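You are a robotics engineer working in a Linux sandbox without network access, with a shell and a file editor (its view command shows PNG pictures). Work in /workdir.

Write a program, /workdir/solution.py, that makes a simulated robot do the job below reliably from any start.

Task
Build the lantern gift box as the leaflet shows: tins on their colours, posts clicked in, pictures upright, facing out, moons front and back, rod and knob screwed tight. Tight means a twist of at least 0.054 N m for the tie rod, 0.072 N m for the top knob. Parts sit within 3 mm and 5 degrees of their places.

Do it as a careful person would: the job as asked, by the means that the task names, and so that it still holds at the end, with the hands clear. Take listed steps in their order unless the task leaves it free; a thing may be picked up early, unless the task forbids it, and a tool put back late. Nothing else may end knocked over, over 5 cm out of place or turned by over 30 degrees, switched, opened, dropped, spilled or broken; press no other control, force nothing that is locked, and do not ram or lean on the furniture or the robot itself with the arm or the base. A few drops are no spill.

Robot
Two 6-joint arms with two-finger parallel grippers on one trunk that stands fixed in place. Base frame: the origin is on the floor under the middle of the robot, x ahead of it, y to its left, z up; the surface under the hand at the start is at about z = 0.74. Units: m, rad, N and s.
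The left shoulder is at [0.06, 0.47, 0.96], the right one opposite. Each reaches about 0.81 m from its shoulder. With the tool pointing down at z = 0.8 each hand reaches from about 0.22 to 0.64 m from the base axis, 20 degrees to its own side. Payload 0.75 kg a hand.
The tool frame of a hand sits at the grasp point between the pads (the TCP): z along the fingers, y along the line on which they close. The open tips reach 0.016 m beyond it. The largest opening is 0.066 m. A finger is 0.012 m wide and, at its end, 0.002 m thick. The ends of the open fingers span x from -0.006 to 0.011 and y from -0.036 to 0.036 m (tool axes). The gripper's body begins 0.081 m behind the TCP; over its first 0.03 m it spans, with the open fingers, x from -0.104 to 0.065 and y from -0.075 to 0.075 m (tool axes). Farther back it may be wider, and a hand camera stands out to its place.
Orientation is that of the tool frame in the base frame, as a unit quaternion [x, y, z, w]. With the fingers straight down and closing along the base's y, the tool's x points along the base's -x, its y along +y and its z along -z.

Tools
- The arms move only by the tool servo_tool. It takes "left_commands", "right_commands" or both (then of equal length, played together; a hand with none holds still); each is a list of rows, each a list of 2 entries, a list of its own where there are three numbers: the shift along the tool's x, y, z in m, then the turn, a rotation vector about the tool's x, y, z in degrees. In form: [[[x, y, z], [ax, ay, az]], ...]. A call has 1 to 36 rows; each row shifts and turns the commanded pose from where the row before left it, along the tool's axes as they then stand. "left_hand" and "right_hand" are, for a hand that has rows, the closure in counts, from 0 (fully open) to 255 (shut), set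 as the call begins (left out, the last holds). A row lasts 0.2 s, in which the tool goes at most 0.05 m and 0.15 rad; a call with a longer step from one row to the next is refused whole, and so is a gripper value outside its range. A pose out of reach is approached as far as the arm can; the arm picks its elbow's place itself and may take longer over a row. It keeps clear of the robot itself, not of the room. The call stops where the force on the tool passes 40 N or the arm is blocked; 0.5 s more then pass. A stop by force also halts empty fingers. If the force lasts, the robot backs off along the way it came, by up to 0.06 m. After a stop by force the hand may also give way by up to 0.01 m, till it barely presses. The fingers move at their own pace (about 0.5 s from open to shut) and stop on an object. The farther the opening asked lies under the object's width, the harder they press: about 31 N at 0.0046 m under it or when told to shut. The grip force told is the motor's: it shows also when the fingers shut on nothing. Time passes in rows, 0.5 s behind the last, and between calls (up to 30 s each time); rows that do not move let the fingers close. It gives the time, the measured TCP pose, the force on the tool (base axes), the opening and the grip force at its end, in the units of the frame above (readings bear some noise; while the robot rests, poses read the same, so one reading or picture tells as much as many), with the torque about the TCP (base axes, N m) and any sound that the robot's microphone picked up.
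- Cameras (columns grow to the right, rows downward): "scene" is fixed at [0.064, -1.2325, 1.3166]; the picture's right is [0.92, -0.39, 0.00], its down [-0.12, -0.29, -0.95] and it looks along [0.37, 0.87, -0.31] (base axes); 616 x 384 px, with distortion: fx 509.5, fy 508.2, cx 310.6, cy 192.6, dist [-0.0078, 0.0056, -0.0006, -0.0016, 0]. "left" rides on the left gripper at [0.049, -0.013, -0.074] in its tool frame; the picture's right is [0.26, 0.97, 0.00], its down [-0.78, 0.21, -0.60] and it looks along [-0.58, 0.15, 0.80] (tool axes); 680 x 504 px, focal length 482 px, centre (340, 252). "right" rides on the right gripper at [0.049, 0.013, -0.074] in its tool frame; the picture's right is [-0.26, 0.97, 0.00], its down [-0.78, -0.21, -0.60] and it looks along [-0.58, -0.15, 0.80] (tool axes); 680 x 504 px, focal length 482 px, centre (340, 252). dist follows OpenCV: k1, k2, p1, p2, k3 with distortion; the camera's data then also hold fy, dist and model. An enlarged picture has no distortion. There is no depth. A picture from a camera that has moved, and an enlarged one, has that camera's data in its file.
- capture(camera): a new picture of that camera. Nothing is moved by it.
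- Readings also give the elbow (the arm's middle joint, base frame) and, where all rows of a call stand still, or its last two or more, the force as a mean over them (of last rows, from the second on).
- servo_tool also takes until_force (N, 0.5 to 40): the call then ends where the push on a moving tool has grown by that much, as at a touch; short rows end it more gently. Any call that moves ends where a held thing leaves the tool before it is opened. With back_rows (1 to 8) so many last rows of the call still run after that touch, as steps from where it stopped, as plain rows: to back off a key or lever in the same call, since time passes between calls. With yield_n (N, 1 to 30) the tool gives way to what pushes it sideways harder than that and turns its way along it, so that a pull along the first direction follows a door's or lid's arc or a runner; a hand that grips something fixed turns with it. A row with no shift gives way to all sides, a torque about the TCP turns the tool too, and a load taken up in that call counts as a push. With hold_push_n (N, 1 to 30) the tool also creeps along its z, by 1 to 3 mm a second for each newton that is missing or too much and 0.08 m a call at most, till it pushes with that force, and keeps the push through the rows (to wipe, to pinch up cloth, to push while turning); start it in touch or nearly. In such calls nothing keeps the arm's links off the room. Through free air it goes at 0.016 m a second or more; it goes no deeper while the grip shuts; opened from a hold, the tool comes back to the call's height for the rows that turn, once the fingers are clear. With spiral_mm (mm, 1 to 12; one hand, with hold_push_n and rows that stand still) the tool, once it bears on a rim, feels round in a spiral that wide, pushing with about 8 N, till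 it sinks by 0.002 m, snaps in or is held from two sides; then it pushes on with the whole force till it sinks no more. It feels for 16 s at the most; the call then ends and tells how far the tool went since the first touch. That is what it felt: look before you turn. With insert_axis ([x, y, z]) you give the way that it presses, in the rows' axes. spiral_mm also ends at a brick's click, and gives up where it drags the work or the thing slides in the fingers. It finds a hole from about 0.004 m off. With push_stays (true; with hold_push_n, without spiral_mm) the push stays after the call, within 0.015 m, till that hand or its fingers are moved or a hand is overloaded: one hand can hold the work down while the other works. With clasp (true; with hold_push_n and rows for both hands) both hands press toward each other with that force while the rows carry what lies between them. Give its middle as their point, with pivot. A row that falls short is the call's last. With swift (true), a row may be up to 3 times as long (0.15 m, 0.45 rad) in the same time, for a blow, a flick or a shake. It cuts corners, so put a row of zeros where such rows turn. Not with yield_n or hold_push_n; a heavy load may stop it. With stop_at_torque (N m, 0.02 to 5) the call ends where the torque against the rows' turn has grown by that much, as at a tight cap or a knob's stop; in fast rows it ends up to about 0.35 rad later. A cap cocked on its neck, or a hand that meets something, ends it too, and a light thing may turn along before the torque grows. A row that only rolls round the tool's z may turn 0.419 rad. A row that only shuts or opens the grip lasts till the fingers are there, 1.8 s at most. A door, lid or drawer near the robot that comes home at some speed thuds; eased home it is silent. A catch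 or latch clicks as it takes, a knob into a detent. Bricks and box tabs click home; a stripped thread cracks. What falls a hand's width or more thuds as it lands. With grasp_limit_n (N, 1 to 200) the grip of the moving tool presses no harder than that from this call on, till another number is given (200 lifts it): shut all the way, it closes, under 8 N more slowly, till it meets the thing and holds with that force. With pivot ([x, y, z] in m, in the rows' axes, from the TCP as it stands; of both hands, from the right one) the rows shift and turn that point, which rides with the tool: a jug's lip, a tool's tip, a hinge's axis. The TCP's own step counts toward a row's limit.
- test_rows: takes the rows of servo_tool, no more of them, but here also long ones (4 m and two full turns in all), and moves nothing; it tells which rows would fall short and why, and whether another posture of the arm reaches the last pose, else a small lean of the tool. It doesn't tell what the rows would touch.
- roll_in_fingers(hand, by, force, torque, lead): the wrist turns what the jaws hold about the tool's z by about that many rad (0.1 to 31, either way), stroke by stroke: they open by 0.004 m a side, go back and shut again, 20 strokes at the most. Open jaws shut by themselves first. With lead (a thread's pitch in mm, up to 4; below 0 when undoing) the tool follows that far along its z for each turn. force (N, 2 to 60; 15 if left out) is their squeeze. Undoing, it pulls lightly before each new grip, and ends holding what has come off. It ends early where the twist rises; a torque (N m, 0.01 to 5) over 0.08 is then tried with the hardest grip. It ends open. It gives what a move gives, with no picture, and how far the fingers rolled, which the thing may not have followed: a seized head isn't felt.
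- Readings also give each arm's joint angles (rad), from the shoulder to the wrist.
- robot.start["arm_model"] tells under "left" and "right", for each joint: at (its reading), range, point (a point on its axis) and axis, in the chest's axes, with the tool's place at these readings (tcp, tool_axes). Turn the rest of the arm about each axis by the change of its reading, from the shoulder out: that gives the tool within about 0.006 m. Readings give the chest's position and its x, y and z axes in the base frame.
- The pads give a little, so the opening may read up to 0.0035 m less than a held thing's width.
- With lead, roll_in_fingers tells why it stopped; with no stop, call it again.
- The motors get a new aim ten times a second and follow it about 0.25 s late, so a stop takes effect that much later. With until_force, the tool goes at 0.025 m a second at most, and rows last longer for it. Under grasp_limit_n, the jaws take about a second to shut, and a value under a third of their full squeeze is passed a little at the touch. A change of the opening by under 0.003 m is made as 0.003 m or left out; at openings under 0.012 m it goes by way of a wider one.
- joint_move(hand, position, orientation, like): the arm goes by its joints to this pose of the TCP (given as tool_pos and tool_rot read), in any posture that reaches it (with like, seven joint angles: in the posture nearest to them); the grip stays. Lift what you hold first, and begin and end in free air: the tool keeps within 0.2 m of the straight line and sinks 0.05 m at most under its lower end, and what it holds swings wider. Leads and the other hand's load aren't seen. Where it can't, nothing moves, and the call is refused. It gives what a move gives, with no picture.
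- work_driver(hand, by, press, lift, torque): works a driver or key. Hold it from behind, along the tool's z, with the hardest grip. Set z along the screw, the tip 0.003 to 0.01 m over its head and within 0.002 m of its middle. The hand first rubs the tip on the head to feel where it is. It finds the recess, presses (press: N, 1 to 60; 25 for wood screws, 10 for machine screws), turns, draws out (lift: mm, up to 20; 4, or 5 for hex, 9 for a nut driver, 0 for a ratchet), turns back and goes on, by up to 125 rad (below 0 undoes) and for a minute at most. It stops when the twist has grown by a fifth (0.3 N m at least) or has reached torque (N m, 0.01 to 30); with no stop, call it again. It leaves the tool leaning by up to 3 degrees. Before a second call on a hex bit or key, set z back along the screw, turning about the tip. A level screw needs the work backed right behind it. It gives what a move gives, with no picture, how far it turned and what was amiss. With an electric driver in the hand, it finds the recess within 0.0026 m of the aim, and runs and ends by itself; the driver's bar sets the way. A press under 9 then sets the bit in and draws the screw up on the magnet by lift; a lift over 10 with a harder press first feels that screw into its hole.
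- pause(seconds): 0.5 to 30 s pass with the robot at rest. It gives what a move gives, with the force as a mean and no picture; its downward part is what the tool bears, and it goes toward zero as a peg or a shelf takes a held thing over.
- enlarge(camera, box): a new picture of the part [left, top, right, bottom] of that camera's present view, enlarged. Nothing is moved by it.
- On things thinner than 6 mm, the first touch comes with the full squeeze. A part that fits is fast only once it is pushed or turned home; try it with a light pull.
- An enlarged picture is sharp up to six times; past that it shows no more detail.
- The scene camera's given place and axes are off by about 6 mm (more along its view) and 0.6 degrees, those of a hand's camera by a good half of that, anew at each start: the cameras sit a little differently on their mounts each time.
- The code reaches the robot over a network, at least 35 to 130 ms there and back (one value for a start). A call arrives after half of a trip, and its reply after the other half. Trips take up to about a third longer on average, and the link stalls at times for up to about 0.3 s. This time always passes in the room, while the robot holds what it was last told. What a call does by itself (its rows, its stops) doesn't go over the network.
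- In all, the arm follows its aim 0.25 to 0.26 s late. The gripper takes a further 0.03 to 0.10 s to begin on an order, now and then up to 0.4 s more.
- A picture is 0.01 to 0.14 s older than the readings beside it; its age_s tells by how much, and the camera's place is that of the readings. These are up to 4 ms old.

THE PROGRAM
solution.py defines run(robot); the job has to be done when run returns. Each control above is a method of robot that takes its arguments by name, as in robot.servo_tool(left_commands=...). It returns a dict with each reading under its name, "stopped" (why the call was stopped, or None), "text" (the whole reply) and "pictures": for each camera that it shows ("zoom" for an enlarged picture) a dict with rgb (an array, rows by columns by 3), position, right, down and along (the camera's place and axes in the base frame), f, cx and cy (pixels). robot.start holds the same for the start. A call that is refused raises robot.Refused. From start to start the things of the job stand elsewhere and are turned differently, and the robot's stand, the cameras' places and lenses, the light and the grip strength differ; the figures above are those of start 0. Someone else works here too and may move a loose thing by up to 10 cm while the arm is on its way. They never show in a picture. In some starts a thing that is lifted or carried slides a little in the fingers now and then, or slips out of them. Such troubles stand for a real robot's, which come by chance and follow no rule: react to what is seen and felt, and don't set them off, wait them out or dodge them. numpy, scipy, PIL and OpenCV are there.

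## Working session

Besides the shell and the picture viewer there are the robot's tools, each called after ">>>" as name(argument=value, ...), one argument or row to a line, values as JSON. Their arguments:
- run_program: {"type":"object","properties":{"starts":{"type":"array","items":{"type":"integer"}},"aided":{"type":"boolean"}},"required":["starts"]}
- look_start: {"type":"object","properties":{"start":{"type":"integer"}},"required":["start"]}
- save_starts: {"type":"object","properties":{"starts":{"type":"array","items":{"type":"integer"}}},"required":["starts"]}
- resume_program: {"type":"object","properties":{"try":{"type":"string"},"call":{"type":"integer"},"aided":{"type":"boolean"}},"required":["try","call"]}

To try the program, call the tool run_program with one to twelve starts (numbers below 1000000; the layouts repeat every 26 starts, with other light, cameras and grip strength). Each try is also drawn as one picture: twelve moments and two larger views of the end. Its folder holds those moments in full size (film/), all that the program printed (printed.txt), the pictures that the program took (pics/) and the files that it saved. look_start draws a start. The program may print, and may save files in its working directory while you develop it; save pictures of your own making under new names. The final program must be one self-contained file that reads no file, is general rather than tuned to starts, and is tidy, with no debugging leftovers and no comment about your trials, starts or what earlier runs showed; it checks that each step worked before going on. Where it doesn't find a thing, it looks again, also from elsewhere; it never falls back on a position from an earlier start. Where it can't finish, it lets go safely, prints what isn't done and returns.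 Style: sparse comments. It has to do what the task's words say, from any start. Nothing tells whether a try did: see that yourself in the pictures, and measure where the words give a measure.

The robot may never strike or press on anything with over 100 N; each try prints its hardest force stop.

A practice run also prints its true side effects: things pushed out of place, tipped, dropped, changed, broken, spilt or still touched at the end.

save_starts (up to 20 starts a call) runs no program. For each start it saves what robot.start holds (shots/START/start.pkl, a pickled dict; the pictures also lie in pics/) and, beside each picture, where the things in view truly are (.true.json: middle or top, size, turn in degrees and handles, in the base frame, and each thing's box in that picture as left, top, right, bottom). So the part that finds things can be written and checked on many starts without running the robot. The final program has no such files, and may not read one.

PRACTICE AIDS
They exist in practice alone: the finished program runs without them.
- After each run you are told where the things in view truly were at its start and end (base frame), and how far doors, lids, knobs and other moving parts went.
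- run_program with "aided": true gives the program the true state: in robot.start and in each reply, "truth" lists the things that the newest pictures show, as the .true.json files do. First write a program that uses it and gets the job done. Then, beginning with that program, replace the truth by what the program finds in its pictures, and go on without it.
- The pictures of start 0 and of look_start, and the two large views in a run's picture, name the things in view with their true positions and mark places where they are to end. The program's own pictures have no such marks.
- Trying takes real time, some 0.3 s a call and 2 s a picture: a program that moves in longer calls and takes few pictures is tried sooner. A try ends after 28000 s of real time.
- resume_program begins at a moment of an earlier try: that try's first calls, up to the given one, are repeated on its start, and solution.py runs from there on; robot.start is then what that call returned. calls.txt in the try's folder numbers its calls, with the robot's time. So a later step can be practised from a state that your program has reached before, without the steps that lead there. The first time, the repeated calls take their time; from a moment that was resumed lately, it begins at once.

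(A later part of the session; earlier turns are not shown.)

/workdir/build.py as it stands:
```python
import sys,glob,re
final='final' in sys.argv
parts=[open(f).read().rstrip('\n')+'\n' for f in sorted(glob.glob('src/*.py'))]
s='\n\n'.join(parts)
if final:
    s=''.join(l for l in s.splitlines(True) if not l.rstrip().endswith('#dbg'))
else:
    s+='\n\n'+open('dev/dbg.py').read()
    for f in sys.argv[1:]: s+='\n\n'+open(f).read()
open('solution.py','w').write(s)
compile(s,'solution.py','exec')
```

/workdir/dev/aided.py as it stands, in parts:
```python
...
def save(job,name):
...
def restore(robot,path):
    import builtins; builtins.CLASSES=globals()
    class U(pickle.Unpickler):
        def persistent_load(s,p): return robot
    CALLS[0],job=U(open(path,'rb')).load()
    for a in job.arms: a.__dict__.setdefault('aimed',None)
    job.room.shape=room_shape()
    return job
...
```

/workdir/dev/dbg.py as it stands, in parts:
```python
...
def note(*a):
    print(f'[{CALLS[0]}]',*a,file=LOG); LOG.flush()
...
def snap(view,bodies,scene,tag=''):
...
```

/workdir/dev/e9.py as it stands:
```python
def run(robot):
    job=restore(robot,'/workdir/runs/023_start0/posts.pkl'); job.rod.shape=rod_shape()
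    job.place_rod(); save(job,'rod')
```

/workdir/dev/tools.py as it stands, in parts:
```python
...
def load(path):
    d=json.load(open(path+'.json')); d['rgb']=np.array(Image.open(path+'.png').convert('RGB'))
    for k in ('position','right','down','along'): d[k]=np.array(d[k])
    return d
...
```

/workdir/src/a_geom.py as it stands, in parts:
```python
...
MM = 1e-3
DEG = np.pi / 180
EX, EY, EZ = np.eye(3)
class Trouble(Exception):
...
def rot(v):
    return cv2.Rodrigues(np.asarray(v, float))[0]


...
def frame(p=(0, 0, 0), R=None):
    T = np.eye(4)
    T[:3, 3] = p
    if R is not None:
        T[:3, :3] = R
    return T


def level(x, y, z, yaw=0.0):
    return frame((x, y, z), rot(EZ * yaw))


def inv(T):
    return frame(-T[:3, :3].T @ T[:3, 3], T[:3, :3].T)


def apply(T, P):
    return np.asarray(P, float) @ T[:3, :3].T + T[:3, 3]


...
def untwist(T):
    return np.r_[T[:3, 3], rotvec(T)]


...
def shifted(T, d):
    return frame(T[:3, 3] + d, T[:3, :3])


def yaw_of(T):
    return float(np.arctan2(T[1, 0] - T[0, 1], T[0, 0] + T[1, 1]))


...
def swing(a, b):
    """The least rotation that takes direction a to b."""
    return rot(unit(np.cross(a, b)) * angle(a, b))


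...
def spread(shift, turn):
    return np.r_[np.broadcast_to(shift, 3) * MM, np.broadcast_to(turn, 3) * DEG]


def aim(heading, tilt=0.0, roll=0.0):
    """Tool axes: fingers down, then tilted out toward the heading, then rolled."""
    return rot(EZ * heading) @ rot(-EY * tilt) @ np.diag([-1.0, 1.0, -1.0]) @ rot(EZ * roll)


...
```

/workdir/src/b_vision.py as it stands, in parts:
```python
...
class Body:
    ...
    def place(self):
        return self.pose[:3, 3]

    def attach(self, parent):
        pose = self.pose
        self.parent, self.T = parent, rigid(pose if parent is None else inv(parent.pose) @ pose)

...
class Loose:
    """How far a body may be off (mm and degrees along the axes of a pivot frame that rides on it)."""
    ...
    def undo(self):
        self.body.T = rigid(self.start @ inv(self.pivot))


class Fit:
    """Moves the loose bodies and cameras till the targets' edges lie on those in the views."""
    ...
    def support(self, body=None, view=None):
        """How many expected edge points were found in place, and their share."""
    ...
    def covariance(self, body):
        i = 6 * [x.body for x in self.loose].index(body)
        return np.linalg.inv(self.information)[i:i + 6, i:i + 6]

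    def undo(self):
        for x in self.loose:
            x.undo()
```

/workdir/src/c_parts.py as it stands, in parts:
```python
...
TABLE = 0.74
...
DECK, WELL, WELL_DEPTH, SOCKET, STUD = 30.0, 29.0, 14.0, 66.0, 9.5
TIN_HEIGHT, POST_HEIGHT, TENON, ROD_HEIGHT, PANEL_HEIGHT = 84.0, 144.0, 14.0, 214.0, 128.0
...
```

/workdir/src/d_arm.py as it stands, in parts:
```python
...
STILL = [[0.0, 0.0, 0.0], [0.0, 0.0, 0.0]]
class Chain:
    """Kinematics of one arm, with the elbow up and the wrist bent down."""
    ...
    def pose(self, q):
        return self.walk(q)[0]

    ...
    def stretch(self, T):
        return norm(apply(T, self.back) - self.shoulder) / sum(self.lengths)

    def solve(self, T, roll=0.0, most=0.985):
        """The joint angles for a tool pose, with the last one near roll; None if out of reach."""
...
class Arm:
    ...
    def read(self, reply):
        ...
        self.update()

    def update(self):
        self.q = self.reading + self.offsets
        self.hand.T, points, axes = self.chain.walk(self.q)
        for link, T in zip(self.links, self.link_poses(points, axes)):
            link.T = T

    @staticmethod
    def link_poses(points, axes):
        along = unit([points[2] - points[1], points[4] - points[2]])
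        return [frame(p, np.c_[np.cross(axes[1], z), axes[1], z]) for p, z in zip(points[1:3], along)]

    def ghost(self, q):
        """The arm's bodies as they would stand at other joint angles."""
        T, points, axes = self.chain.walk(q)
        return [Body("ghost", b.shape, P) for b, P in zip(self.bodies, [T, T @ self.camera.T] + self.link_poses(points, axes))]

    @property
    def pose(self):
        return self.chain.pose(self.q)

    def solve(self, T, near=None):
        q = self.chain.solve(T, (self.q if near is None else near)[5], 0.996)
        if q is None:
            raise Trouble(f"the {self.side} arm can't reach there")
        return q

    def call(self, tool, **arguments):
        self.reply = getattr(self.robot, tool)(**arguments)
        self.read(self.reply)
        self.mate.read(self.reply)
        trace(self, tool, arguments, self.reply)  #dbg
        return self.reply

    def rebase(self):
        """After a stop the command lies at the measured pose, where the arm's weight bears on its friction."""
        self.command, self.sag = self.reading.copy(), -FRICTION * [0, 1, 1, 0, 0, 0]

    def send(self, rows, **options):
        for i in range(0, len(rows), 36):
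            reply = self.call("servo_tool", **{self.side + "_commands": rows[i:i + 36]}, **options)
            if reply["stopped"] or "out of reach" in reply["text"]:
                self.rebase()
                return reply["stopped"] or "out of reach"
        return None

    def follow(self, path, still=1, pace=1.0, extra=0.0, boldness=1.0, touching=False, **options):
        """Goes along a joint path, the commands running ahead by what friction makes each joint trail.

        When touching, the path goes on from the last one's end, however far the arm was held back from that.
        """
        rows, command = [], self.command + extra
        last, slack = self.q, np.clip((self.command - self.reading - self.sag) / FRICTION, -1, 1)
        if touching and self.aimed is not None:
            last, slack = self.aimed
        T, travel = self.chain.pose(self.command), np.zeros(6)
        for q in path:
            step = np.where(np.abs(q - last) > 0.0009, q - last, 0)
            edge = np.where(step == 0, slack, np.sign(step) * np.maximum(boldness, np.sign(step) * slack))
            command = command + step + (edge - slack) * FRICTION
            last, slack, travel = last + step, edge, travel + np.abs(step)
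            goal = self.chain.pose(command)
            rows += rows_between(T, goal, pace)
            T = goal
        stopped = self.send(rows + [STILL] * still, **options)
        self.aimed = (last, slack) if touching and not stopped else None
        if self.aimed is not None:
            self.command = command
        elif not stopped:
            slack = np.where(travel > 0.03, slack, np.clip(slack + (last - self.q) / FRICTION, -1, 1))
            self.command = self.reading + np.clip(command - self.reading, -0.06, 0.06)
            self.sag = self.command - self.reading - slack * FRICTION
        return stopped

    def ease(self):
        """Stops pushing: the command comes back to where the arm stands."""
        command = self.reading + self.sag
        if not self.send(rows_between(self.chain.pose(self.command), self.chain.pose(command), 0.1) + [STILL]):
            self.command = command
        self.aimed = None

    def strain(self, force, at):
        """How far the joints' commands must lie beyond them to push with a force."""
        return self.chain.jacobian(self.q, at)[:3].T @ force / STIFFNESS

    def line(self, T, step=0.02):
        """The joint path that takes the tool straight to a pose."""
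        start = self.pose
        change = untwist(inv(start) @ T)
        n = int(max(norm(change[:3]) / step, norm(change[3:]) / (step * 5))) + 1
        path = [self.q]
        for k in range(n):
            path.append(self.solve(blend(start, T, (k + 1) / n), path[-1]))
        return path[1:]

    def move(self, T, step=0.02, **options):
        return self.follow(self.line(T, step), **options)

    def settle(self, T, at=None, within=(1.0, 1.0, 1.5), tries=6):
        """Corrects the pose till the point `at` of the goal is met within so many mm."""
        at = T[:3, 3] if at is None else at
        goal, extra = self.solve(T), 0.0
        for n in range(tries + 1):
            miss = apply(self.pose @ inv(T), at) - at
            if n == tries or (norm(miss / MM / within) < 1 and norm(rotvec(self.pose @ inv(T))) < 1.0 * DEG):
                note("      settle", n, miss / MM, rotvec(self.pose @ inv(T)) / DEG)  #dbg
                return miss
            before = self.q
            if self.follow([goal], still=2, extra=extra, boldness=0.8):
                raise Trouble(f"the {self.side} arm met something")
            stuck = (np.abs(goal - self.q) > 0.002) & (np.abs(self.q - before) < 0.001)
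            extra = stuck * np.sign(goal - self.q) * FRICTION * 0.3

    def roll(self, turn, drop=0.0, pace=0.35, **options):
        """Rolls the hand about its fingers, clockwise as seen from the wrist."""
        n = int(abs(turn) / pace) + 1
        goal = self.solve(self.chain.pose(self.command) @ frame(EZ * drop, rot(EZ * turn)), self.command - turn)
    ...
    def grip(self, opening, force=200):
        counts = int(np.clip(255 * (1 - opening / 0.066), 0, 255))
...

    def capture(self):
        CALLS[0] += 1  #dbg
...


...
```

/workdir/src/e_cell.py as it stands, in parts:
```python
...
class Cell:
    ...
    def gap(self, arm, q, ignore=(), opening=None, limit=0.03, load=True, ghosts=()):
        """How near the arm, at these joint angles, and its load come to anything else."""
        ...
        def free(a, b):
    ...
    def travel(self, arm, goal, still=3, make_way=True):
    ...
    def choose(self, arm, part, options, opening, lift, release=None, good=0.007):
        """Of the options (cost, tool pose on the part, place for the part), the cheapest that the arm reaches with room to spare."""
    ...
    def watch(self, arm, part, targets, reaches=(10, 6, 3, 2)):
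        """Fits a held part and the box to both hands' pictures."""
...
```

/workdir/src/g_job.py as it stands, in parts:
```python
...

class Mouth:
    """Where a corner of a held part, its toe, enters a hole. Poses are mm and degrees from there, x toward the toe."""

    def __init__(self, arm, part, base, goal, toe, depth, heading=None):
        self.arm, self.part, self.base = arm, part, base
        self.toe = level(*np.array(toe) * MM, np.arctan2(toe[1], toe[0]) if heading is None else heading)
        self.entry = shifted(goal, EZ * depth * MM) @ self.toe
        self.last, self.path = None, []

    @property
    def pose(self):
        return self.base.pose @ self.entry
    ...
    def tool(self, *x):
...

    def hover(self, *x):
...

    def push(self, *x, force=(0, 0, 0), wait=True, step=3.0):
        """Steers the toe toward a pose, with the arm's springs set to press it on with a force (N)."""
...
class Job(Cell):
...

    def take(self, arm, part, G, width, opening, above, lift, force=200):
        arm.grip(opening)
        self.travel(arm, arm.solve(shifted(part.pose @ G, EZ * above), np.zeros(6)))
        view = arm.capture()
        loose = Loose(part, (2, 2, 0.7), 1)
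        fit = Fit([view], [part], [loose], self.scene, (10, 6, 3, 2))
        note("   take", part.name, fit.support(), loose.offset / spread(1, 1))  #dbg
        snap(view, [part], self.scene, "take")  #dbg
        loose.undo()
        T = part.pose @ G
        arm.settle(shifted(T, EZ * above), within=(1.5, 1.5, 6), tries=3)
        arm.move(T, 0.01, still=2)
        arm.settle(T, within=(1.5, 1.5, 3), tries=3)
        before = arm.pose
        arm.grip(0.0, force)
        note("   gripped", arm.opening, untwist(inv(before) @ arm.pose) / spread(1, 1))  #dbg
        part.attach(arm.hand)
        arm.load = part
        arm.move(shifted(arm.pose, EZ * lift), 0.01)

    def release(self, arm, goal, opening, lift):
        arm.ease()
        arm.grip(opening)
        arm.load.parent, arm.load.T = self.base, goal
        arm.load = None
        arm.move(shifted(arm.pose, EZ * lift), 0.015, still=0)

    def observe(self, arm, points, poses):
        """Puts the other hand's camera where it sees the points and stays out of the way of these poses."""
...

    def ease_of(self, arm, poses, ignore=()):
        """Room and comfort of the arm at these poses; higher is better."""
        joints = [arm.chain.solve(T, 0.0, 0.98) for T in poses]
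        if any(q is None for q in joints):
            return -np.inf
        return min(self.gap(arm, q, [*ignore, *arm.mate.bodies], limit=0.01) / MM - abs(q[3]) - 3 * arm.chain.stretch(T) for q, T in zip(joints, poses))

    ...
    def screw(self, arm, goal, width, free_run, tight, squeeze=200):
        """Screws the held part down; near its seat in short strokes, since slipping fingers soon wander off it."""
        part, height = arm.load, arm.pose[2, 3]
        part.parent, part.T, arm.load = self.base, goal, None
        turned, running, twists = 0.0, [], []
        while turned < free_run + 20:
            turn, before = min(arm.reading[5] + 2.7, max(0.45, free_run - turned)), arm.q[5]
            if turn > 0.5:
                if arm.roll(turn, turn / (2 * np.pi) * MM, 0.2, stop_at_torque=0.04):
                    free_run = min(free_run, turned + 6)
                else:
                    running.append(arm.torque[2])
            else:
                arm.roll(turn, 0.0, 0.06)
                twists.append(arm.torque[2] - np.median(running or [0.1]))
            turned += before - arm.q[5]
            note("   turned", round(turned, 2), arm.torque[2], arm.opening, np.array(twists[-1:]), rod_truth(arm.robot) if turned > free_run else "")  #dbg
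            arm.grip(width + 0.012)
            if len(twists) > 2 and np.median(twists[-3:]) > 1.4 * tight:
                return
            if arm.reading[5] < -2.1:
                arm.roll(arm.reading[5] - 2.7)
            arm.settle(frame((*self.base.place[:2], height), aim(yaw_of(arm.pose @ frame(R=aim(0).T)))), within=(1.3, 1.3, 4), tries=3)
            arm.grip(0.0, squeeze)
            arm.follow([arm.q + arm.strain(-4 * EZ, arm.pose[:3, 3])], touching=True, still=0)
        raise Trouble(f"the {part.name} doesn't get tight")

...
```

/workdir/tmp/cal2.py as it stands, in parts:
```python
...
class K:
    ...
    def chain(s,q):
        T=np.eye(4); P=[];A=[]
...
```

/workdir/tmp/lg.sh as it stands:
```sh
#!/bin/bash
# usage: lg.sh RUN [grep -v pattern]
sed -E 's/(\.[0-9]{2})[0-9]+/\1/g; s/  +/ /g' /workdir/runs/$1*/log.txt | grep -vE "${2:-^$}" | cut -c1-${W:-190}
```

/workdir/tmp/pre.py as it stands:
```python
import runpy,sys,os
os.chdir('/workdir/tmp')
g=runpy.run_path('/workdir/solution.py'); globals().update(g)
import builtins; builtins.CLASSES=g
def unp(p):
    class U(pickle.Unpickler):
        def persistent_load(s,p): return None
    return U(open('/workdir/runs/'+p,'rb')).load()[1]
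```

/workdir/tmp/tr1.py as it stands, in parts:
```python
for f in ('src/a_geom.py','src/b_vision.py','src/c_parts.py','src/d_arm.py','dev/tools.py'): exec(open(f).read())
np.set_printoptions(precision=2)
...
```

```bash
cd /workdir && tmp/lg.sh 034 'settle|push'
cat > tmp/reach.py <<'EOF'
exec(open('/workdir/tmp/pre.py').read())
import pickle,json,glob
def truth(s):
    T={}
    for f in glob.glob(f'/workdir/shots/{s}/pics/*.true.json'):
        for t in json.load(open(f))['things']: T[(t['name'],tuple(t['centre']))]=t
    return list(T.values())
for s in range(26):
    st=pickle.load(open(f'/workdir/shots/{s}/start.pkl','rb')); ch=Chain(st,'left')
    P=sorted([t for t in truth(s) if 'panel' in t['name']],key=lambda t:(t['tilt'],-t['centre'][1]))
    out=[]
    for t in P:
        T=level(*t['centre'][:2],.751,(t['yaw']+90)*DEG)
        row=[]
        for gam in (0,30,45,60):
            for b in range(0,60,2):
                G=frame((0,.03,.123),rot(-EY*b*DEG)@aim(-np.pi/2,gam*DEG))
                if all(ch.solve(shifted(T@G,EZ*h),0,.975) is not None for h in (0,.035)): break
            row.append(b)
        out.append('%s %.2f %.2f %s'%(t['name'][0],*t['centre'][:2],row))
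    print(s,np.round(ch.shoulder,3),' | '.join(out))
EOF
python tmp/reach.py
```

```text
[266] choose rod (58, 7.0, 46) pick z [-0. 0. -1.] at [ 0. 0. 150.]
[270] take rod (60, 0.85) [-0.51 -0.02 0.28 0.07 0.39 -0. ]
[277] gripped 0.01 [-0.59 -0.2 0.11 -0.12 -0.18 -0.06]
[280] viewpoint 0.89 False
[283] watch rod [(86, 0.92), (146, 0.92), (294, 0.92), (92, 0.85)] [ 0.05 0.16 -0.11 -0. -0.79 -0. ] [-0.46 0.13 0.88 0.05 0.04 -0.05] doubt [0.21 0.31 0.27]
[289] watch rod [(108, 0.84), (146, 0.95), (281, 0.91), (110, 0.83)] [ 0.04 -0.01 -0.87 0. 0.01 0. ] [ 0.05 -0.49 0.03 -0. 0.08 0.03] doubt [0.14 0.18 0.25]
[295] watch rod [(105, 0.86), (149, 0.98), (266, 0.92), (106, 0.78)] [ 0.02 0.04 -0.01 0.08 -0.34 0. ] [ 0.06 0.15 -0.16 -0.02 0.06 -0. ] doubt [0.16 0.16 0.23]
[295] seen [ 0.06 -0.06 -2.42 -0.06 -0.11 0.16]
[296] turned 3.86 0.1 0.01 [] 
[303] turned 9.26 0.1 0.01 [] 
[311] turned 14.63 0.06 0.01 [] 
[318] turned 20.01 0.13 0.01 [] 
[326] turned 25.38 0.07 0.01 [] 
[334] turned 30.76 0.06 0.01 [] 
[341] turned 32.99 0.1 0.01 [] 
[349] turned 33.43 0.09 0.01 [-0.01] [-90.0, ([0.28, -0.00, 0.88], -91)]
[354] turned 33.88 0.08 0.01 [-0.02] [-90.0, ([0.28, -0.00, 0.87], -116)]
[359] turned 34.33 0.12 0.01 [0.02] [-90.0, ([0.28, -0.00, 0.87], -141)]
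[365] turned 34.77 0.11 0.01 [0.01] [-90.0, ([0.28, -0.00, 0.87], -166)]
[370] turned 35.22 0.1 0.01 [0.] [-90.0, ([0.28, -0.00, 0.87], 169)]
[375] turned 35.66 0.08 0.01 [-0.02] [-90.0, ([0.28, -0.00, 0.87], 147)]
[376] left servo_tool left hand out of reach, approached as far as the arm can: row 1 (row 1: the arm can't take that pose from this posture; short by 0.0 m and 0.05 rad)
[383] turned 36.1 0.08 0.01 [-0.02] [-90.0, ([0.28, -0.00, 0.88], -39)]
[388] turned 36.56 0.12 0.01 [0.02] [-90.0, ([0.28, -0.00, 0.88], -65)]
[393] turned 37.0 0.09 0.01 [-0.01] [-90.0, ([0.28, -0.00, 0.88], -91)]
[398] turned 37.44 0.12 0.01 [0.02] [-90.0, ([0.28, -0.00, 0.87], -117)]
[403] turned 37.88 0.08 0.01 [-0.02] [-90.0, ([0.28, -0.00, 0.87], -145)]
[410] turned 38.32 0.07 0.01 [-0.03] [-90.0, ([0.28, -0.00, 0.87], -170)]
[415] turned 38.76 0.07 0.01 [-0.03] [-90.0, ([0.28, -0.00, 0.87], 164)]
[420] turned 39.21 0.09 0.01 [-0.01] [-90.0, ([0.28, -0.00, 0.87], 138)]
[427] turned 39.65 0.1 0.01 [0.] [-90.0, ([0.28, -0.00, 0.87], 113)]
[432] turned 40.1 0.09 0.01 [-0.01] [-90.0, ([0.28, -0.00, 0.87], 87)]
[437] turned 40.55 0.1 0.01 [0.] [-90.0, ([0.28, -0.00, 0.87], 61)]
[444] turned 40.99 0.13 0.01 [0.03] [-90.0, ([0.28, -0.00, 0.87], 37)]
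[449] turned 41.42 0.14 0.01 [0.04] [-90.0, ([0.28, -0.00, 0.87], 23)]
[454] turned 41.88 0.1 0.01 [0.] [-90.0, ([0.28, -0.00, 0.87], 15)]
[461] turned 42.32 0.17 0.01 [0.07] [-90.0, ([0.28, -0.00, 0.87], 15)]
[466] turned 42.76 0.2 0.01 [0.1] [-90.0, ([0.28, -0.00, 0.87], 15)]
[471] turned 43.22 0.23 0.01 [0.13] [-90.0, ([0.28, -0.00, 0.87], 15)]
[473] SAVED rod real 187
0 [0.06 0.47 0.96] m 0.60 0.32 [0, 0, 0, 0] | b 0.60 0.18 [10, 0, 0, 0] | m 0.67 0.32 [14, 10, 10, 12] | b 0.67 0.18 [28, 18, 14, 14]
1 [0.06 0.47 0.96] m 0.61 0.33 [0, 0, 0, 0] | b 0.62 0.19 [14, 0, 0, 0] | m 0.68 0.33 [16, 12, 12, 14] | b 0.68 0.19 [30, 20, 18, 18]
2 [0.06 0.47 0.96] m 0.61 0.34 [0, 0, 0, 0] | b 0.62 0.21 [12, 0, 0, 0] | m 0.67 0.35 [14, 8, 8, 8] | b 0.68 0.21 [30, 18, 14, 12]
3 [0.06 0.47 0.96] m 0.61 0.31 [0, 0, 0, 0] | b 0.61 0.18 [12, 0, 0, 0] | m 0.67 0.31 [16, 12, 12, 14] | b 0.67 0.18 [30, 20, 16, 18]
4 [0.06 0.47 0.96] m 0.59 0.33 [0, 0, 0, 0] | b 0.60 0.20 [8, 0, 0, 0] | m 0.66 0.33 [10, 6, 4, 2] | b 0.67 0.20 [26, 14, 10, 6]
5 [0.06 0.47 0.96] m 0.60 0.32 [0, 0, 0, 0] | b 0.60 0.18 [8, 0, 0, 0] | m 0.66 0.32 [12, 8, 6, 6] | b 0.66 0.18 [26, 14, 12, 10]
6 [0.06 0.47 0.96] m 0.61 0.22 [8, 0, 0, 0] | b 0.62 0.09 [32, 12, 2, 0] | m 0.68 0.23 [24, 14, 12, 10] | b 0.68 0.09 [52, 32, 28, 32]
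7 [0.06 0.47 0.96] m 0.60 0.23 [4, 0, 0, 0] | b 0.61 0.09 [28, 8, 0, 0] | m 0.66 0.23 [22, 10, 6, 4] | b 0.67 0.09 [48, 28, 24, 24]
8 [0.06 0.47 0.96] m 0.61 0.32 [0, 0, 0, 0] | b 0.60 0.18 [10, 0, 0, 0] | m 0.67 0.32 [16, 14, 14, 18] | b 0.67 0.18 [28, 18, 16, 18]
9 [0.06 0.47 0.96] m 0.60 0.31 [0, 0, 0, 0] | b 0.59 0.17 [10, 0, 0, 0] | m 0.66 0.31 [14, 10, 10, 14] | b 0.66 0.17 [28, 18, 14, 16]
10 [0.06 0.47 0.96] m 0.61 0.33 [0, 0, 0, 0] | b 0.61 0.19 [10, 0, 0, 0] | m 0.67 0.33 [16, 12, 14, 16] | b 0.67 0.19 [28, 18, 16, 18]
11 [0.06 0.47 0.96] m 0.61 0.23 [6, 0, 0, 0] | b 0.61 0.09 [28, 10, 2, 0] | m 0.67 0.23 [24, 16, 14, 16] | b 0.67 0.09 [46, 30, 28, 34]
12 [0.06 0.47 0.96] m 0.62 0.23 [8, 0, 0, 0] | b 0.62 0.10 [32, 12, 4, 0] | m 0.68 0.23 [26, 16, 14, 14] | b 0.69 0.10 [52, 34, 30, 36]
13 [0.06 0.47 0.96] m 0.61 0.23 [6, 0, 0, 0] | b 0.62 0.10 [32, 10, 0, 0] | m 0.67 0.24 [24, 12, 8, 4] | b 0.69 0.10 [52, 32, 26, 28]
14 [0.06 0.47 0.96] m 0.63 0.22 [14, 6, 2, 0] | b 0.62 0.08 [32, 18, 14, 10] | m 0.69 0.21 [32, 26, 28, 44] | b 0.69 0.08 [52, 40, 40, 58]
15 [0.06 0.47 0.96] m 0.62 0.27 [4, 0, 0, 0] | b 0.62 0.14 [22, 8, 2, 0] | m 0.68 0.27 [22, 18, 18, 22] | b 0.68 0.14 [40, 28, 26, 34]
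16 [0.06 0.47 0.96] m 0.61 0.28 [2, 0, 0, 0] | b 0.61 0.14 [18, 4, 0, 0] | m 0.67 0.28 [20, 14, 12, 16] | b 0.67 0.14 [36, 24, 22, 24]
17 [0.06 0.47 0.96] m 0.60 0.32 [0, 0, 0, 0] | b 0.60 0.18 [10, 0, 0, 0] | m 0.67 0.32 [16, 12, 12, 18] | b 0.66 0.18 [26, 18, 16, 16]
18 [0.06 0.47 0.96] m 0.61 0.33 [0, 0, 0, 0] | b 0.61 0.19 [12, 0, 0, 0] | m 0.67 0.33 [16, 12, 12, 16] | b 0.68 0.20 [30, 20, 18, 18]
19 [0.06 0.47 0.96] m 0.61 0.32 [0, 0, 0, 0] | b 0.60 0.18 [12, 0, 0, 0] | m 0.68 0.31 [18, 16, 18, 24] | b 0.67 0.18 [28, 20, 18, 22]
20 [0.06 0.47 0.96] m 0.61 0.28 [2, 0, 0, 0] | b 0.61 0.14 [18, 4, 0, 0] | m 0.67 0.28 [20, 14, 12, 16] | b 0.67 0.14 [36, 24, 22, 24]
21 [0.06 0.47 0.96] m 0.60 0.32 [0, 0, 0, 0] | b 0.59 0.18 [8, 0, 0, 0] | m 0.67 0.32 [14, 12, 14, 18] | b 0.66 0.18 [26, 16, 16, 16]
22 [0.06 0.47 0.96] m 0.63 0.27 [8, 0, 0, 0] | b 0.63 0.13 [26, 10, 4, 0] | m 0.69 0.27 [26, 20, 20, 26] | b 0.69 0.13 [44, 32, 30, 40]
23 [0.06 0.47 0.96] m 0.61 0.23 [6, 0, 0, 0] | b 0.61 0.09 [28, 10, 2, 0] | m 0.67 0.23 [24, 16, 14, 16] | b 0.67 0.09 [48, 32, 28, 34]
24 [0.06 0.47 0.96] m 0.60 0.33 [0, 0, 0, 0] | b 0.61 0.19 [12, 0, 0, 0] | m 0.66 0.33 [12, 6, 2, 0] | b 0.68 0.20 [30, 16, 12, 8]
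25 [0.06 0.47 0.96] m 0.61 0.23 [6, 0, 0, 0] | b 0.61 0.09 [28, 10, 2, 0] | m 0.67 0.23 [24, 14, 12, 14] | b 0.67 0.10 [48, 30, 28, 32]
```

```bash
cd /workdir && sed -n 368,384p runs/034_start0/calls.txt; head -3 runs/034_start0/calls.txt; grep -n "out of reach" runs/03[2-4]*/log.txt | cut -c1-260; cat > dev/e8.py <<'EOF'
def run(robot):
    def show(r): note([r[k] for k in('time','left_tool_rot','left_joint angles','left_opening','stopped')], r['text'][-300:] if 'reach' in r['text'] else '')
    show(robot.start)
    show(robot.servo_tool(left_commands=[STILL]*3,left_hand=162,grasp_limit_n=200))
    show(robot.servo_tool(left_commands=[STILL]*3))
    show(robot.servo_tool(left_commands=[STILL]*3,left_hand=162,grasp_limit_n=200))
EOF
python build.py dev/aided.py dev/e8.py
```

```text
368 787.3 s servo_tool
369 789.6 s servo_tool
370 789.7 s capture
371 792.0 s servo_tool
372 793.5 s servo_tool
373 794.3 s servo_tool
374 796.7 s servo_tool
375 796.8 s capture
376 798.3 s servo_tool
377 802.0 s servo_tool
378 803.2 s servo_tool
379 804.5 s servo_tool
380 805.9 s servo_tool
381 806.8 s servo_tool
382 809.0 s servo_tool
383 809.2 s capture
384 811.5 s servo_tool
1 8.2 s servo_tool
2 11.9 s servo_tool
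3 15.6 s servo_tool
runs/032_start0/log.txt:17:[418]     left servo_tool   left hand out of reach, approached as far as the arm can: row 1 (row 1: the arm can't take that pose from this posture; short by 0.0 m and 0.052 rad)
runs/034_start0/log.txt:40:[376]     left servo_tool   left hand out of reach, approached as far as the arm can: row 1 (row 1: the arm can't take that pose from this posture; short by 0.0 m and 0.052 rad)
```

>>> resume_program(
  try="034_start0",
  call=375,
  aided=true,
)

```text
start 0: the program ran to its end; ended at 801 s after 3 calls; force stops 0; side effects: none; picture: runs/035_start0/film.png
truly, at the start (base frame, m): lantern base middle [0.548, -0.011, 0.76], turned -102.0 degrees; tea tin middle [0.447, 0.213, 0.799], turned -90.0 degrees; tea tin middle [0.447, 0.349, 0.799], turned -90.0 degrees; tea tin middle [0.447, 0.145, 0.799], turned -90.0 degrees; tea tin middle [0.447, 0.281, 0.799], turned -90.0 degrees; moon panel middle [0.602, 0.316, 0.815], turned -90.0 degrees; blossom panel middle [0.602, 0.18, 0.815], turned -90.0 degrees; moon panel middle [0.665, 0.316, 0.815], turned -90.0 degrees; blossom panel middle [0.665, 0.18, 0.815], turned -90.0 degrees; large roof middle [0.635, -0.305, 0.775], turned -91.0 degrees; small roof middle [0.428, -0.205, 0.766], turned 127.0 degrees; corner post middle [0.522, 0.3, 0.825], turned -90.0 degrees; corner post middle [0.522, 0.248, 0.825], turned -90.0 degrees; corner post middle [0.522, 0.196, 0.825], turned -90.0 degrees; corner post middle [0.522, 0.144, 0.825], turned -90.0 degrees; tie rod middle [0.522, 0.352, 0.852], turned -90.0 degrees
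truly, at the end (base frame, m): lantern base middle [0.285, -0.004, 0.76], turned -90.0 degrees; tea tin middle [0.256, 0.025, 0.8], turned -133.0 degrees; tea tin middle [0.256, -0.033, 0.8], turned -92.0 degrees; tea tin middle [0.314, -0.032, 0.8], turned -133.0 degrees; tea tin middle [0.314, 0.025, 0.8], turned -136.0 degrees; moon panel middle [0.602, 0.316, 0.815], turned -90.0 degrees; blossom panel middle [0.602, 0.18, 0.815], turned -90.0 degrees; moon panel middle [0.665, 0.316, 0.815], turned -90.0 degrees; blossom panel middle [0.665, 0.18, 0.815], turned -90.0 degrees; large roof middle [0.635, -0.305, 0.775], turned -91.0 degrees; small roof middle [0.428, -0.205, 0.766], turned 127.0 degrees; corner post middle [0.219, -0.07, 0.83], turned 90.0 degrees; corner post middle [0.351, -0.069, 0.83], turned 89.0 degrees; corner post middle [0.218, 0.062, 0.83], turned -90.0 degrees; corner post middle [0.35, 0.063, 0.83], turned -90.0 degrees; tie rod middle [0.285, -0.004, 0.879], turned 57.0 degrees
```

```bash
cd /workdir && cat runs/035*/log.txt
```

```text
[0] [796.8, [0.995, -0.102, -0.004, -0.003], [1.122, 0.646, 0.0, 1.052, 0.003, 1.452, -2.224], 0.0107, None] 
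[0] [798.3, [0.995, -0.102, -0.004, -0.004], [1.122, 0.646, 0.0, 1.052, 0.003, 1.452, -2.224], 0.0237, None] 0.0655
right_grasp_force: 0.0
right_joint angles: [0.663, -0.005, 0.0, 2.204, 0.524, 0.827, -1.477]
right_elbow: [0.1059, -0.4343, 1.26]
left joints allow a turn about the tool's z of: [0.698, -5.236]
chest position: [-0.0, 0.0, 0.9601]
chest axes: [[1.0, 0.0, 0.0], [0.0, 1.0, 0.0], [0.0, 0.0, 1.0]]
[0] [799.5, [0.995, -0.102, -0.004, -0.004], [1.122, 0.646, 0.0, 1.052, 0.003, 1.452, -2.224], 0.0237, None] 
[0] [800.8, [0.995, -0.102, -0.004, -0.004], [1.122, 0.646, 0.0, 1.052, 0.003, 1.452, -2.224], 0.0237, None] 
```

```bash
cd /workdir && python - <<'EOF'
p='src/d_arm.py'; s=open(p).read()
s=s.replace('''            if reply["stopped"] or "out of reach" in reply["text"]:''','''            if reply["stopped"] or ("out of reach" in reply["text"] and "short by 0.0 m and 0.0" not in reply["text"]):''')
open(p,'w').write(s)
p='src/g_job.py'; s=open(p).read()
s=s.replace('''            arm.grip(width + 0.012)
            if len(twists) > 2 and np.median(twists[-3:]) > 1.4 * tight:
                return
            if arm.reading[5] < -2.1:
                arm.roll(arm.reading[5] - 2.7)
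            arm.settle(frame((*self.base.place[:2], height), aim(yaw_of(arm.pose @ frame(R=aim(0).T)))), within=(1.3, 1.3, 4), tries=3)
''','''            arm.grip(width + 0.02)
            if len(twists) > 2 and np.median(twists[-3:]) > 1.4 * tight:
                return
            if arm.reading[5] < -2.1:
                centre(3)
                arm.roll(arm.reading[5] - 2.7)
            centre(1.3)
''').replace('''        turned, running, twists = 0.0, [], []
''','''        turned, running, twists = 0.0, [], []

        def centre(within):
            arm.settle(frame((*self.base.place[:2], height), aim(yaw_of(arm.pose @ frame(R=aim(0).T)))), within=(within, within, 4), tries=3)
''')
open(p,'w').write(s)
EOF
python build.py dev/aided.py dev/e9.py
cat > tmp/reach2.py <<'EOF'
exec(open('/workdir/tmp/pre.py').read())
job=unp('034_start0/rod.pkl'); job.base.T=level(.28,0,.742,0)
print(job.left.chain.lengths, job.left.chain.back)
for arm in job.arms:
  for name,k in (('near',0),('left',-1),('far',2),('right',1)):
    P=job.base.pose@level(0,0,0,k*np.pi/2)@frame((-.066,0,.030))
    print(arm.side,name)
    for flip in (0,1):
      for u in (-35,-15,0,15,35):
        row=[]
        for gam in (-45,-35,-25,-12,0,12,25,35,45):
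            G=frame((0,u*MM,.119),aim(-np.pi/2,gam*DEG,flip*np.pi))
            qs=[arm.chain.solve(shifted(P@G,EZ*h),0,.98) for h in (0,.04,.145)]
            if any(q is None for q in qs): row.append('      -    '); continue
            g=min(job.gap(arm,q,arm.mate.bodies,.012) for q in qs)
            row.append('%3.0f/%.2f/%2.0f'%(g/MM,arm.chain.stretch(shifted(P@G,EZ*.145)),abs(qs[2][3])*10) if g>.003 else '      x    ')
        if any('/' in r for r in row): print('  f',flip,'u%3d'%u,' '.join(row))
EOF
python tmp/reach2.py
```

```text
(0.30588594279567666, 0.29996948178106386) [-0.   0.  -0.2]
left near
  f 0 u-15       -           -           -           -           x           x           x       7/0.77/ 3       x    
  f 0 u  0       -           -           -           -           x           x      10/0.81/ 2  11/0.75/ 3   5/0.70/ 5
  f 0 u 15       -           -           -           x           x       7/0.85/ 1  14/0.79/ 2  10/0.73/ 3   3/0.68/ 6
  f 0 u 35       -           -           -           x       7/0.89/ 0   5/0.83/ 1   3/0.76/ 2       x           x    
  f 1 u-15       -           -           -           -           x           x           x       7/0.77/ 3  11/0.72/ 5
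  f 1 u  0       -           -           -           -           x           x      10/0.81/ 2  13/0.75/ 3   6/0.70/ 5
  f 1 u 15       -           -           -           x           x       7/0.85/ 1  14/0.79/ 2   9/0.73/ 3       x    
  f 1 u 35       -           -           -           x       7/0.89/ 0   7/0.83/ 1       x           x           x    
left left
  f 0 u-35       x           x           x       7/0.84/ 2   5/0.86/ 0       x           x           x           x    
  f 0 u-15       x       9/0.79/ 6  14/0.81/ 4   5/0.85/ 2       x           x           x       8/0.94/ 5       x    
  f 0 u  0   6/0.77/ 8  13/0.79/ 6   8/0.82/ 4       x           x           x      10/0.94/ 4  11/0.95/ 5       -    
  f 0 u 15  11/0.77/ 8   6/0.80/ 6       x           x           x       7/0.92/ 2  14/0.95/ 4  10/0.97/ 5       -    
  f 0 u 35       x           x           x           x       7/0.91/ 0   5/0.94/ 2   3/0.97/ 4       -           -    
  f 1 u-35       x           x       3/0.81/ 4   5/0.84/ 2   8/0.86/ 0       x           x           x           x    
  f 1 u-15   3/0.76/ 8  10/0.79/ 6  14/0.81/ 4   7/0.85/ 2       x           x           x       8/0.94/ 5  11/0.95/ 7
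  f 1 u  0   5/0.77/ 8  11/0.79/ 6  11/0.82/ 4       x           x           x      10/0.94/ 4  13/0.95/ 5       -    
  f 1 u 15       x      10/0.80/ 6       x           x           x       7/0.92/ 2  14/0.95/ 4   9/0.97/ 5       -    
  f 1 u 35       x           x           x           x       7/0.91/ 0   7/0.94/ 2       x           -           -    
left far
  f 0 u-35       x           x           x       7/0.92/ 1   5/0.97/ 0       -           -           -           -    
  f 0 u-15       x       9/0.83/ 4  14/0.88/ 3   5/0.94/ 1       -           -           -           -           -    
  f 0 u  0   6/0.80/ 7  13/0.85/ 4   8/0.90/ 3       x           -           -           -           -           -    
  f 0 u 15  11/0.82/ 6   6/0.87/ 4       x           x           -           -           -           -           -    
  f 1 u-35       x           x       3/0.86/ 3   5/0.92/ 1   8/0.97/ 0       -           -           -           -    
  f 1 u-15   3/0.79/ 7  10/0.83/ 4  14/0.88/ 3   7/0.94/ 1       -           -           -           -           -    
  f 1 u  0   5/0.80/ 7  11/0.85/ 4  11/0.90/ 3       x           -           -           -           -           -    
  f 1 u 15       x       9/0.87/ 4       x           x           -           -           -           -           -    
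left right
  f 0 u  0       -           -           -           -           -           -           -           -       5/0.96/ 8
  f 0 u 15       -           -           -           -           -           -           -           -       3/0.96/ 8
  f 1 u-15       -           -           -           -           -           -           -           -      11/0.97/ 8
  f 1 u  0       -           -           -           -           -           -           -           -       6/0.96/ 8
right near
  f 0 u-35       x           x           x       7/0.83/ 1   6/0.89/ 0       x           -           -           -    
  f 0 u-15       x       9/0.73/ 3  14/0.79/ 2   6/0.85/ 1       x           x           -           -           -    
  f 0 u  0   6/0.70/ 5  13/0.75/ 3   9/0.81/ 2       x           x           -           -           -           -    
  f 0 u 15  11/0.72/ 5   6/0.77/ 3       x           x           x           -           -           -           -    
  f 1 u-35       x           x       3/0.76/ 2   5/0.83/ 1   8/0.89/ 0       x           -           -           -    
  f 1 u-15   3/0.68/ 6  10/0.73/ 3  14/0.79/ 2   7/0.86/ 1       x           x           -           -           -    
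  f 1 u  0   5/0.70/ 5  11/0.75/ 3  11/0.81/ 2       x           x           -           -           -           -    
  f 1 u 15       x      10/0.77/ 3       x           x           x           -           -           -           -    
right left
  f 0 u  0   6/0.96/ 8       -           -           -           -           -           -           -           -    
  f 0 u 15  11/0.97/ 8       -           -           -           -           -           -           -           -    
  f 1 u-15   3/0.96/ 8       -           -           -           -           -           -           -           -    
  f 1 u  0   5/0.96/ 8       -           -           -           -           -           -           -           -    
right far
  f 0 u-15       -           -           -           -           -           x           x       8/0.87/ 4       x    
  f 0 u  0       -           -           -           -           -           x      10/0.90/ 3  11/0.85/ 4   5/0.80/ 7
  f 0 u 15       -           -           -           -           -       7/0.94/ 1  14/0.88/ 3  10/0.83/ 4   3/0.79/ 7
  f 0 u 35       -           -           -           -       7/0.97/ 0   5/0.92/ 1   3/0.86/ 3       x           x    
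  f 1 u-15       -           -           -           -           -           x           x       8/0.87/ 4  11/0.82/ 6
  f 1 u  0       -           -           -           -           -           x      10/0.90/ 3  13/0.85/ 4   6/0.80/ 7
  f 1 u 15       -           -           -           -           -       7/0.94/ 1  14/0.88/ 3   9/0.83/ 4       x    
  f 1 u 35       -           -           -           -       7/0.97/ 0   7/0.92/ 1       x           x           x    
right right
  f 0 u-35       -           -           x       7/0.94/ 2   6/0.91/ 0       x           x           x           x    
  f 0 u-15       -       9/0.97/ 5  14/0.95/ 4   6/0.92/ 2       x           x           x       7/0.80/ 6       x    
  f 0 u  0       -      13/0.95/ 5   9/0.94/ 4       x           x           x      10/0.82/ 4  11/0.79/ 6   5/0.77/ 8
  f 0 u 15  11/0.95/ 7   6/0.94/ 5       x           x           x       7/0.85/ 2  14/0.81/ 4  10/0.79/ 6   3/0.76/ 8
  f 0 u 35       x           x           x           x       7/0.86/ 0   5/0.84/ 2   3/0.81/ 4       x           x    
  f 1 u-35       -           -       3/0.97/ 4   5/0.94/ 2   8/0.91/ 0       x           x           x           x    
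  f 1 u-15       -      10/0.97/ 5  14/0.95/ 4   7/0.92/ 2       x           x           x       7/0.80/ 6  11/0.77/ 8
  f 1 u  0       -      11/0.95/ 5  11/0.94/ 4       x           x           x      10/0.82/ 4  13/0.79/ 6   6/0.77/ 8
  f 1 u 15       x       9/0.94/ 5       x           x           x       7/0.85/ 2  14/0.81/ 4   9/0.79/ 6       x    
  f 1 u 35       x           x           x           x       7/0.86/ 0   7/0.84/ 2       x           x           x    
```

```bash
cd /workdir && python - <<'EOF'
p='src/g_job.py'; s=open(p).read()
a=s.index('    def take(self'); b=s.index('    def release(self')
s=s[:a]+'''    def take(self, arm, part, G, width, opening, above, lift, force=200, along=None):
        arm.grip(opening)
        back = (EZ if along is None else -along) * above
        self.travel(arm, arm.solve(shifted(part.pose @ G, back), np.zeros(6)))
        view = arm.capture()
        loose = Loose(part, (2, 2, 0.7), 1)
        fit = Fit([view], [part], [loose], self.scene, (10, 6, 3, 2))
        note("   take", part.name, fit.support(), loose.offset / spread(1, 1))  #dbg
        snap(view, [part], self.scene, "take")  #dbg
        loose.undo()
        T = part.pose @ G
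        arm.settle(shifted(T, back), within=(1.5, 1.5, 6), tries=3)
        arm.move(T, 0.01, still=2)
        arm.settle(T, within=(1.5, 1.5, 3), tries=3)
        before = arm.pose
        arm.grip(0.0, force)
        note("   gripped", arm.opening / MM, untwist(inv(before) @ arm.pose) / spread(1, 1))  #dbg
        part.attach(arm.hand)
        arm.load = part
        arm.move(shifted(arm.pose, EZ * lift), 0.01)

'''+s[b:]
s+='''
    @staticmethod
    def edge_grip(offset, tilt, slant=0.0, depth=9):
        """On a panel's top edge, the hand tilted in the panel's plane and slanted out of it."""
        return frame(np.array([0, offset, PANEL_HEIGHT - depth]) * MM, rot(-EY * slant * DEG) @ aim(-np.pi / 2, tilt * DEG))

    def fetch_panel(self, arm, panel):
        """Draws a panel from the rack; a slanted grip is a light one, which lets it swing into line as it comes free."""
        shapes = list(itertools.product((20, 40), (25, 35, 45), range(0, 50, 3)))
        options = [(2 * slant, self.edge_grip(offset, tilt, slant), None) for offset, tilt, slant in shapes]
        G, _ = self.choose(arm, panel, options, 0.04, (0.028, 0))
        offset, tilt, slant = next(shape for shape, option in zip(shapes, options) if option[1] is G)
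        note("   grip", offset, tilt, slant)  #dbg
        self.take(arm, panel, G, 0.003, 0.04, 0.035, 0.028, 10 if slant > 6 else 200, (panel.pose @ G)[:3, 2])
        note("   lifted", arm.opening / MM, arm.force)  #dbg
        arm.grip(0.0)
        panel.T = inv(self.edge_grip(offset, tilt))

    def regrip(self, arm, panel, G):
        """Stands the panel on the table, where the loosened fingers keep it upright while they shift along it."""
        spot = level(*SPOT, TABLE, np.pi / 4)
        self.travel(arm, arm.solve(shifted(spot, EZ * 0.02) @ inv(panel.T), np.zeros(6)))
        self.inspect(arm, panel)
        arm.move(spot @ inv(panel.T), 0.005, still=2)
        arm.settle(spot @ inv(panel.T), spot[:3, 3], (2, 2, 2), 2)
        arm.ease()
        arm.grip(0.013)
        arm.move(spot @ G, 0.01, still=2)
        arm.settle(spot @ G, within=(1.5, 1.5, 2), tries=3)
        panel.T = inv(arm.pose) @ spot
        arm.grip(0.0)
        panel.T = self.flush(panel.T)
        arm.move(shifted(arm.pose, EZ * 0.03), 0.01)
        self.inspect(arm, panel)

    @staticmethod
    def flush(T):
        """A flat part's pose in the hand once the fingers have shut on it."""
        turned = frame(R=swing(T[:3, 0], EY * np.sign(T[1, 0]))) @ T
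        return shifted(turned, -EY * turned[1, 3])

    def inspect(self, arm, part):
        view = arm.capture()
        loose = Loose(part, (4, 0.3, 4), (0.3, 4, 0.3), inv(part.T))
        fit = Fit([view], [part], [loose], self.scene, (20, 12, 6, 3, 2))
        note("   inspect", part.name, arm.opening / MM, fit.support(), loose.offset / spread(1, 1), np.sqrt(np.diag(fit.covariance(part))) / spread(1, 1))  #dbg
        snap(view, [part], self.scene, "inspect")  #dbg
        loose.undo()

    def slot_panel(self, arm, panel, goal):
        """One low corner finds its groove first, then the other; then the panel slides down."""
        depth, tip = POST_HEIGHT - TENON, 3.0
        mouth = max((Mouth(arm, panel, self.base, goal, (0, y, 0), depth) for y in (-60.4, 60.4)),
                    key=lambda m: self.ease_of(arm, [m.tool(-2, 0, 12, 0, tip)]))
        self.travel(arm, arm.solve(mouth.tool(-2, 0, 12, 0, tip), np.zeros(6)))
        points = [apply(mouth.pose, np.array([x, y, z]) * MM) for x in (5, -10, -110, -126) for y in (-4, 4) for z in (2, 25)]
        self.observe(arm, points, [mouth.tool(0, 0, 10), mouth.tool(0, 0, -depth)])
        targets = [self.base] + self.posts
        for attempt in range(6):
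            self.watch(arm, panel, targets)
            mouth.hover(-2, 0, 4, 0, tip)
            mouth.push(-2, 0, 0, 0, tip, wait=False)
            for y in (0, 2.5, -2.5, 3.5, -3.5):
                if mouth.push(-1.5, y, -2, 0, tip, force=(0.3, 0.25 * y, -2), step=1.5)[2] < -2.5:
                    break
            self.watch(arm, panel, targets)  #dbg
            note("   seen", mouth.state)  #dbg
            mouth.push(0.5, 0, -7, 0, tip, force=(1.5, 0, -1.5))
            for yaw in (0, 1.5, -1.5, 2.5, -2.5):
                state = mouth.push(0.5, 0, -9, 0, 0.5, yaw, force=(1.2, 0, -2), step=1.0)
                if state[2] + 2.1 * state[4] < -3:
                    break
            self.watch(arm, panel, targets)
            state = mouth.state
            note("   seen", state)  #dbg
            if max(state[2], state[2] + 2.1 * state[4]) < -2 and abs(state[1]) < 2 and abs(state[5]) < 1.5:
                break
            arm.ease()
            arm.move(shifted(arm.pose, EZ * 0.016), 0.004, still=2)
        else:
            raise Trouble("a panel doesn't find its grooves")
        for z in (-25, -50, -90, -depth):
            mouth.push(0, 0, z, force=(0, 0, -2), step=5)
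        self.watch(arm, panel, targets)
        note("   seen", mouth.state)  #dbg
        self.release(arm, goal, 0.016, 0.04)

    def place_panels(self, order=(1, 0, 3, 2)):
        arm = self.left
        for i in order:
            panel = self.panels[i]
            goals = [level(0, 0, 0, k * np.pi / 2) @ frame(np.array([-SOCKET, 0, DECK]) * MM) for k in ((1, 3) if i % 2 else (0, 2))]
            goal = sorted(goals, key=lambda T: apply(self.base.pose @ T, (0, 0, 0)) @ [1, -1, 0])[i < 2]
            note("PANEL", i, apply(self.base.pose @ goal, (0, 0, 0)))  #dbg
            self.fetch_panel(arm, panel)
            place = self.base.pose @ goal
            grips = [self.edge_grip(offset, tilt) for offset in (-15, 0, 15) for tilt in (-35, -25, 25, 35, 45)]
            G = max(grips, key=lambda G: self.ease_of(arm, [shifted(place @ G, EZ * h) for h in (0.003, 0.145)], [panel], 0.012))
            self.regrip(arm, panel, G)
            self.slot_panel(arm, panel, goal)
            save(self, f"panel{i}")  #dbg
'''
s=s.replace('''    def ease_of(self, arm, poses, ignore=()):''','''    def ease_of(self, arm, poses, ignore=(), opening=None):''').replace('''[*ignore, *arm.mate.bodies], limit=0.01) / MM - abs(q[3]) - 3 * arm.chain.stretch(T) for q, T in zip(joints, poses))''','''[*ignore, *arm.mate.bodies], opening, 0.01, False) / MM - abs(q[3]) - 3 * arm.chain.stretch(T)
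                   for q, T in zip(joints, poses))''')
s=s.replace('''upright


class Mouth''','''upright
SPOT = np.array([0.29, 0.25])  # free table beside it


class Mouth''')
open(p,'w').write(s)
EOF
cat > dev/e9.py <<'EOF'
def run(robot):
    job=restore(robot,'/workdir/runs/034_start0/rod.pkl')
    try: job.place_panels()
    finally: pickle.dump(TRACE,open('trace.pkl','wb'))
EOF
python build.py dev/aided.py dev/e9.py
```

```text
(no output)
```

>>> resume_program(
  try="034_start0",
  call=473,
  aided=true,
)

```text
start 0: the program crashed; ended at 1027 s after 56 calls; force stops 0; side effects: lb panel1 is still touched; picture: runs/036_start0/film.png
truly, at the start (base frame, m): lantern base middle [0.548, -0.011, 0.76], turned -102.0 degrees; tea tin middle [0.447, 0.213, 0.799], turned -90.0 degrees; tea tin middle [0.447, 0.349, 0.799], turned -90.0 degrees; tea tin middle [0.447, 0.145, 0.799], turned -90.0 degrees; tea tin middle [0.447, 0.281, 0.799], turned -90.0 degrees; moon panel middle [0.602, 0.316, 0.815], turned -90.0 degrees; blossom panel middle [0.602, 0.18, 0.815], turned -90.0 degrees; moon panel middle [0.665, 0.316, 0.815], turned -90.0 degrees; blossom panel middle [0.665, 0.18, 0.815], turned -90.0 degrees; large roof middle [0.635, -0.305, 0.775], turned -91.0 degrees; small roof middle [0.428, -0.205, 0.766], turned 127.0 degrees; corner post middle [0.522, 0.3, 0.825], turned -90.0 degrees; corner post middle [0.522, 0.248, 0.825], turned -90.0 degrees; corner post middle [0.522, 0.196, 0.825], turned -90.0 degrees; corner post middle [0.522, 0.144, 0.825], turned -90.0 degrees; tie rod middle [0.522, 0.352, 0.852], turned -90.0 degrees
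truly, at the end (base frame, m): lantern base middle [0.286, -0.005, 0.76], turned -91.0 degrees; tea tin middle [0.258, 0.024, 0.8], turned -134.0 degrees; tea tin middle [0.257, -0.034, 0.8], turned -93.0 degrees; tea tin middle [0.314, -0.034, 0.8], turned -134.0 degrees; tea tin middle [0.316, 0.023, 0.8], turned -137.0 degrees; moon panel middle [0.353, -0.006, 0.836], turned 89.0 degrees; blossom panel middle [0.601, 0.182, 0.84], turned -90.0 degrees; moon panel middle [0.665, 0.316, 0.815], turned -90.0 degrees; blossom panel middle [0.665, 0.18, 0.815], turned -90.0 degrees; large roof middle [0.635, -0.305, 0.775], turned -91.0 degrees; small roof middle [0.428, -0.205, 0.766], turned 127.0 degrees; corner post middle [0.219, -0.07, 0.83], turned 90.0 degrees; corner post middle [0.351, -0.071, 0.83], turned 88.0 degrees; corner post middle [0.221, 0.062, 0.83], turned -91.0 degrees; corner post middle [0.353, 0.061, 0.83], turned -91.0 degrees; tie rod middle [0.286, -0.005, 0.879], turned -76.0 degrees
Traceback (most recent call last):
  File "solution.py", line 1557, in run
    try: job.place_panels()
         ~~~~~~~~~~~~~~~~^^
  File "solution.py", line 1463, in place_panels
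    self.regrip(arm, panel, G)
    ~~~~~~~~~~~^^^^^^^^^^^^^^^
  File "solution.py", line 1386, in regrip
    self.travel(arm, arm.solve(shifted(spot, EZ * 0.02) @ inv(panel.T), np.zeros(6)))
                     ~~~~~~~~~^^^^^^^^^^^^^^^^^^^^^^^^^^^^^^^^^^^^^^^^^^^^^^^^^^^^^^
  File "solution.py", line 712, in solve
    raise Trouble(f"the {self.side} arm can't reach there")
<run_path>.Trouble: the left arm can't reach there
```

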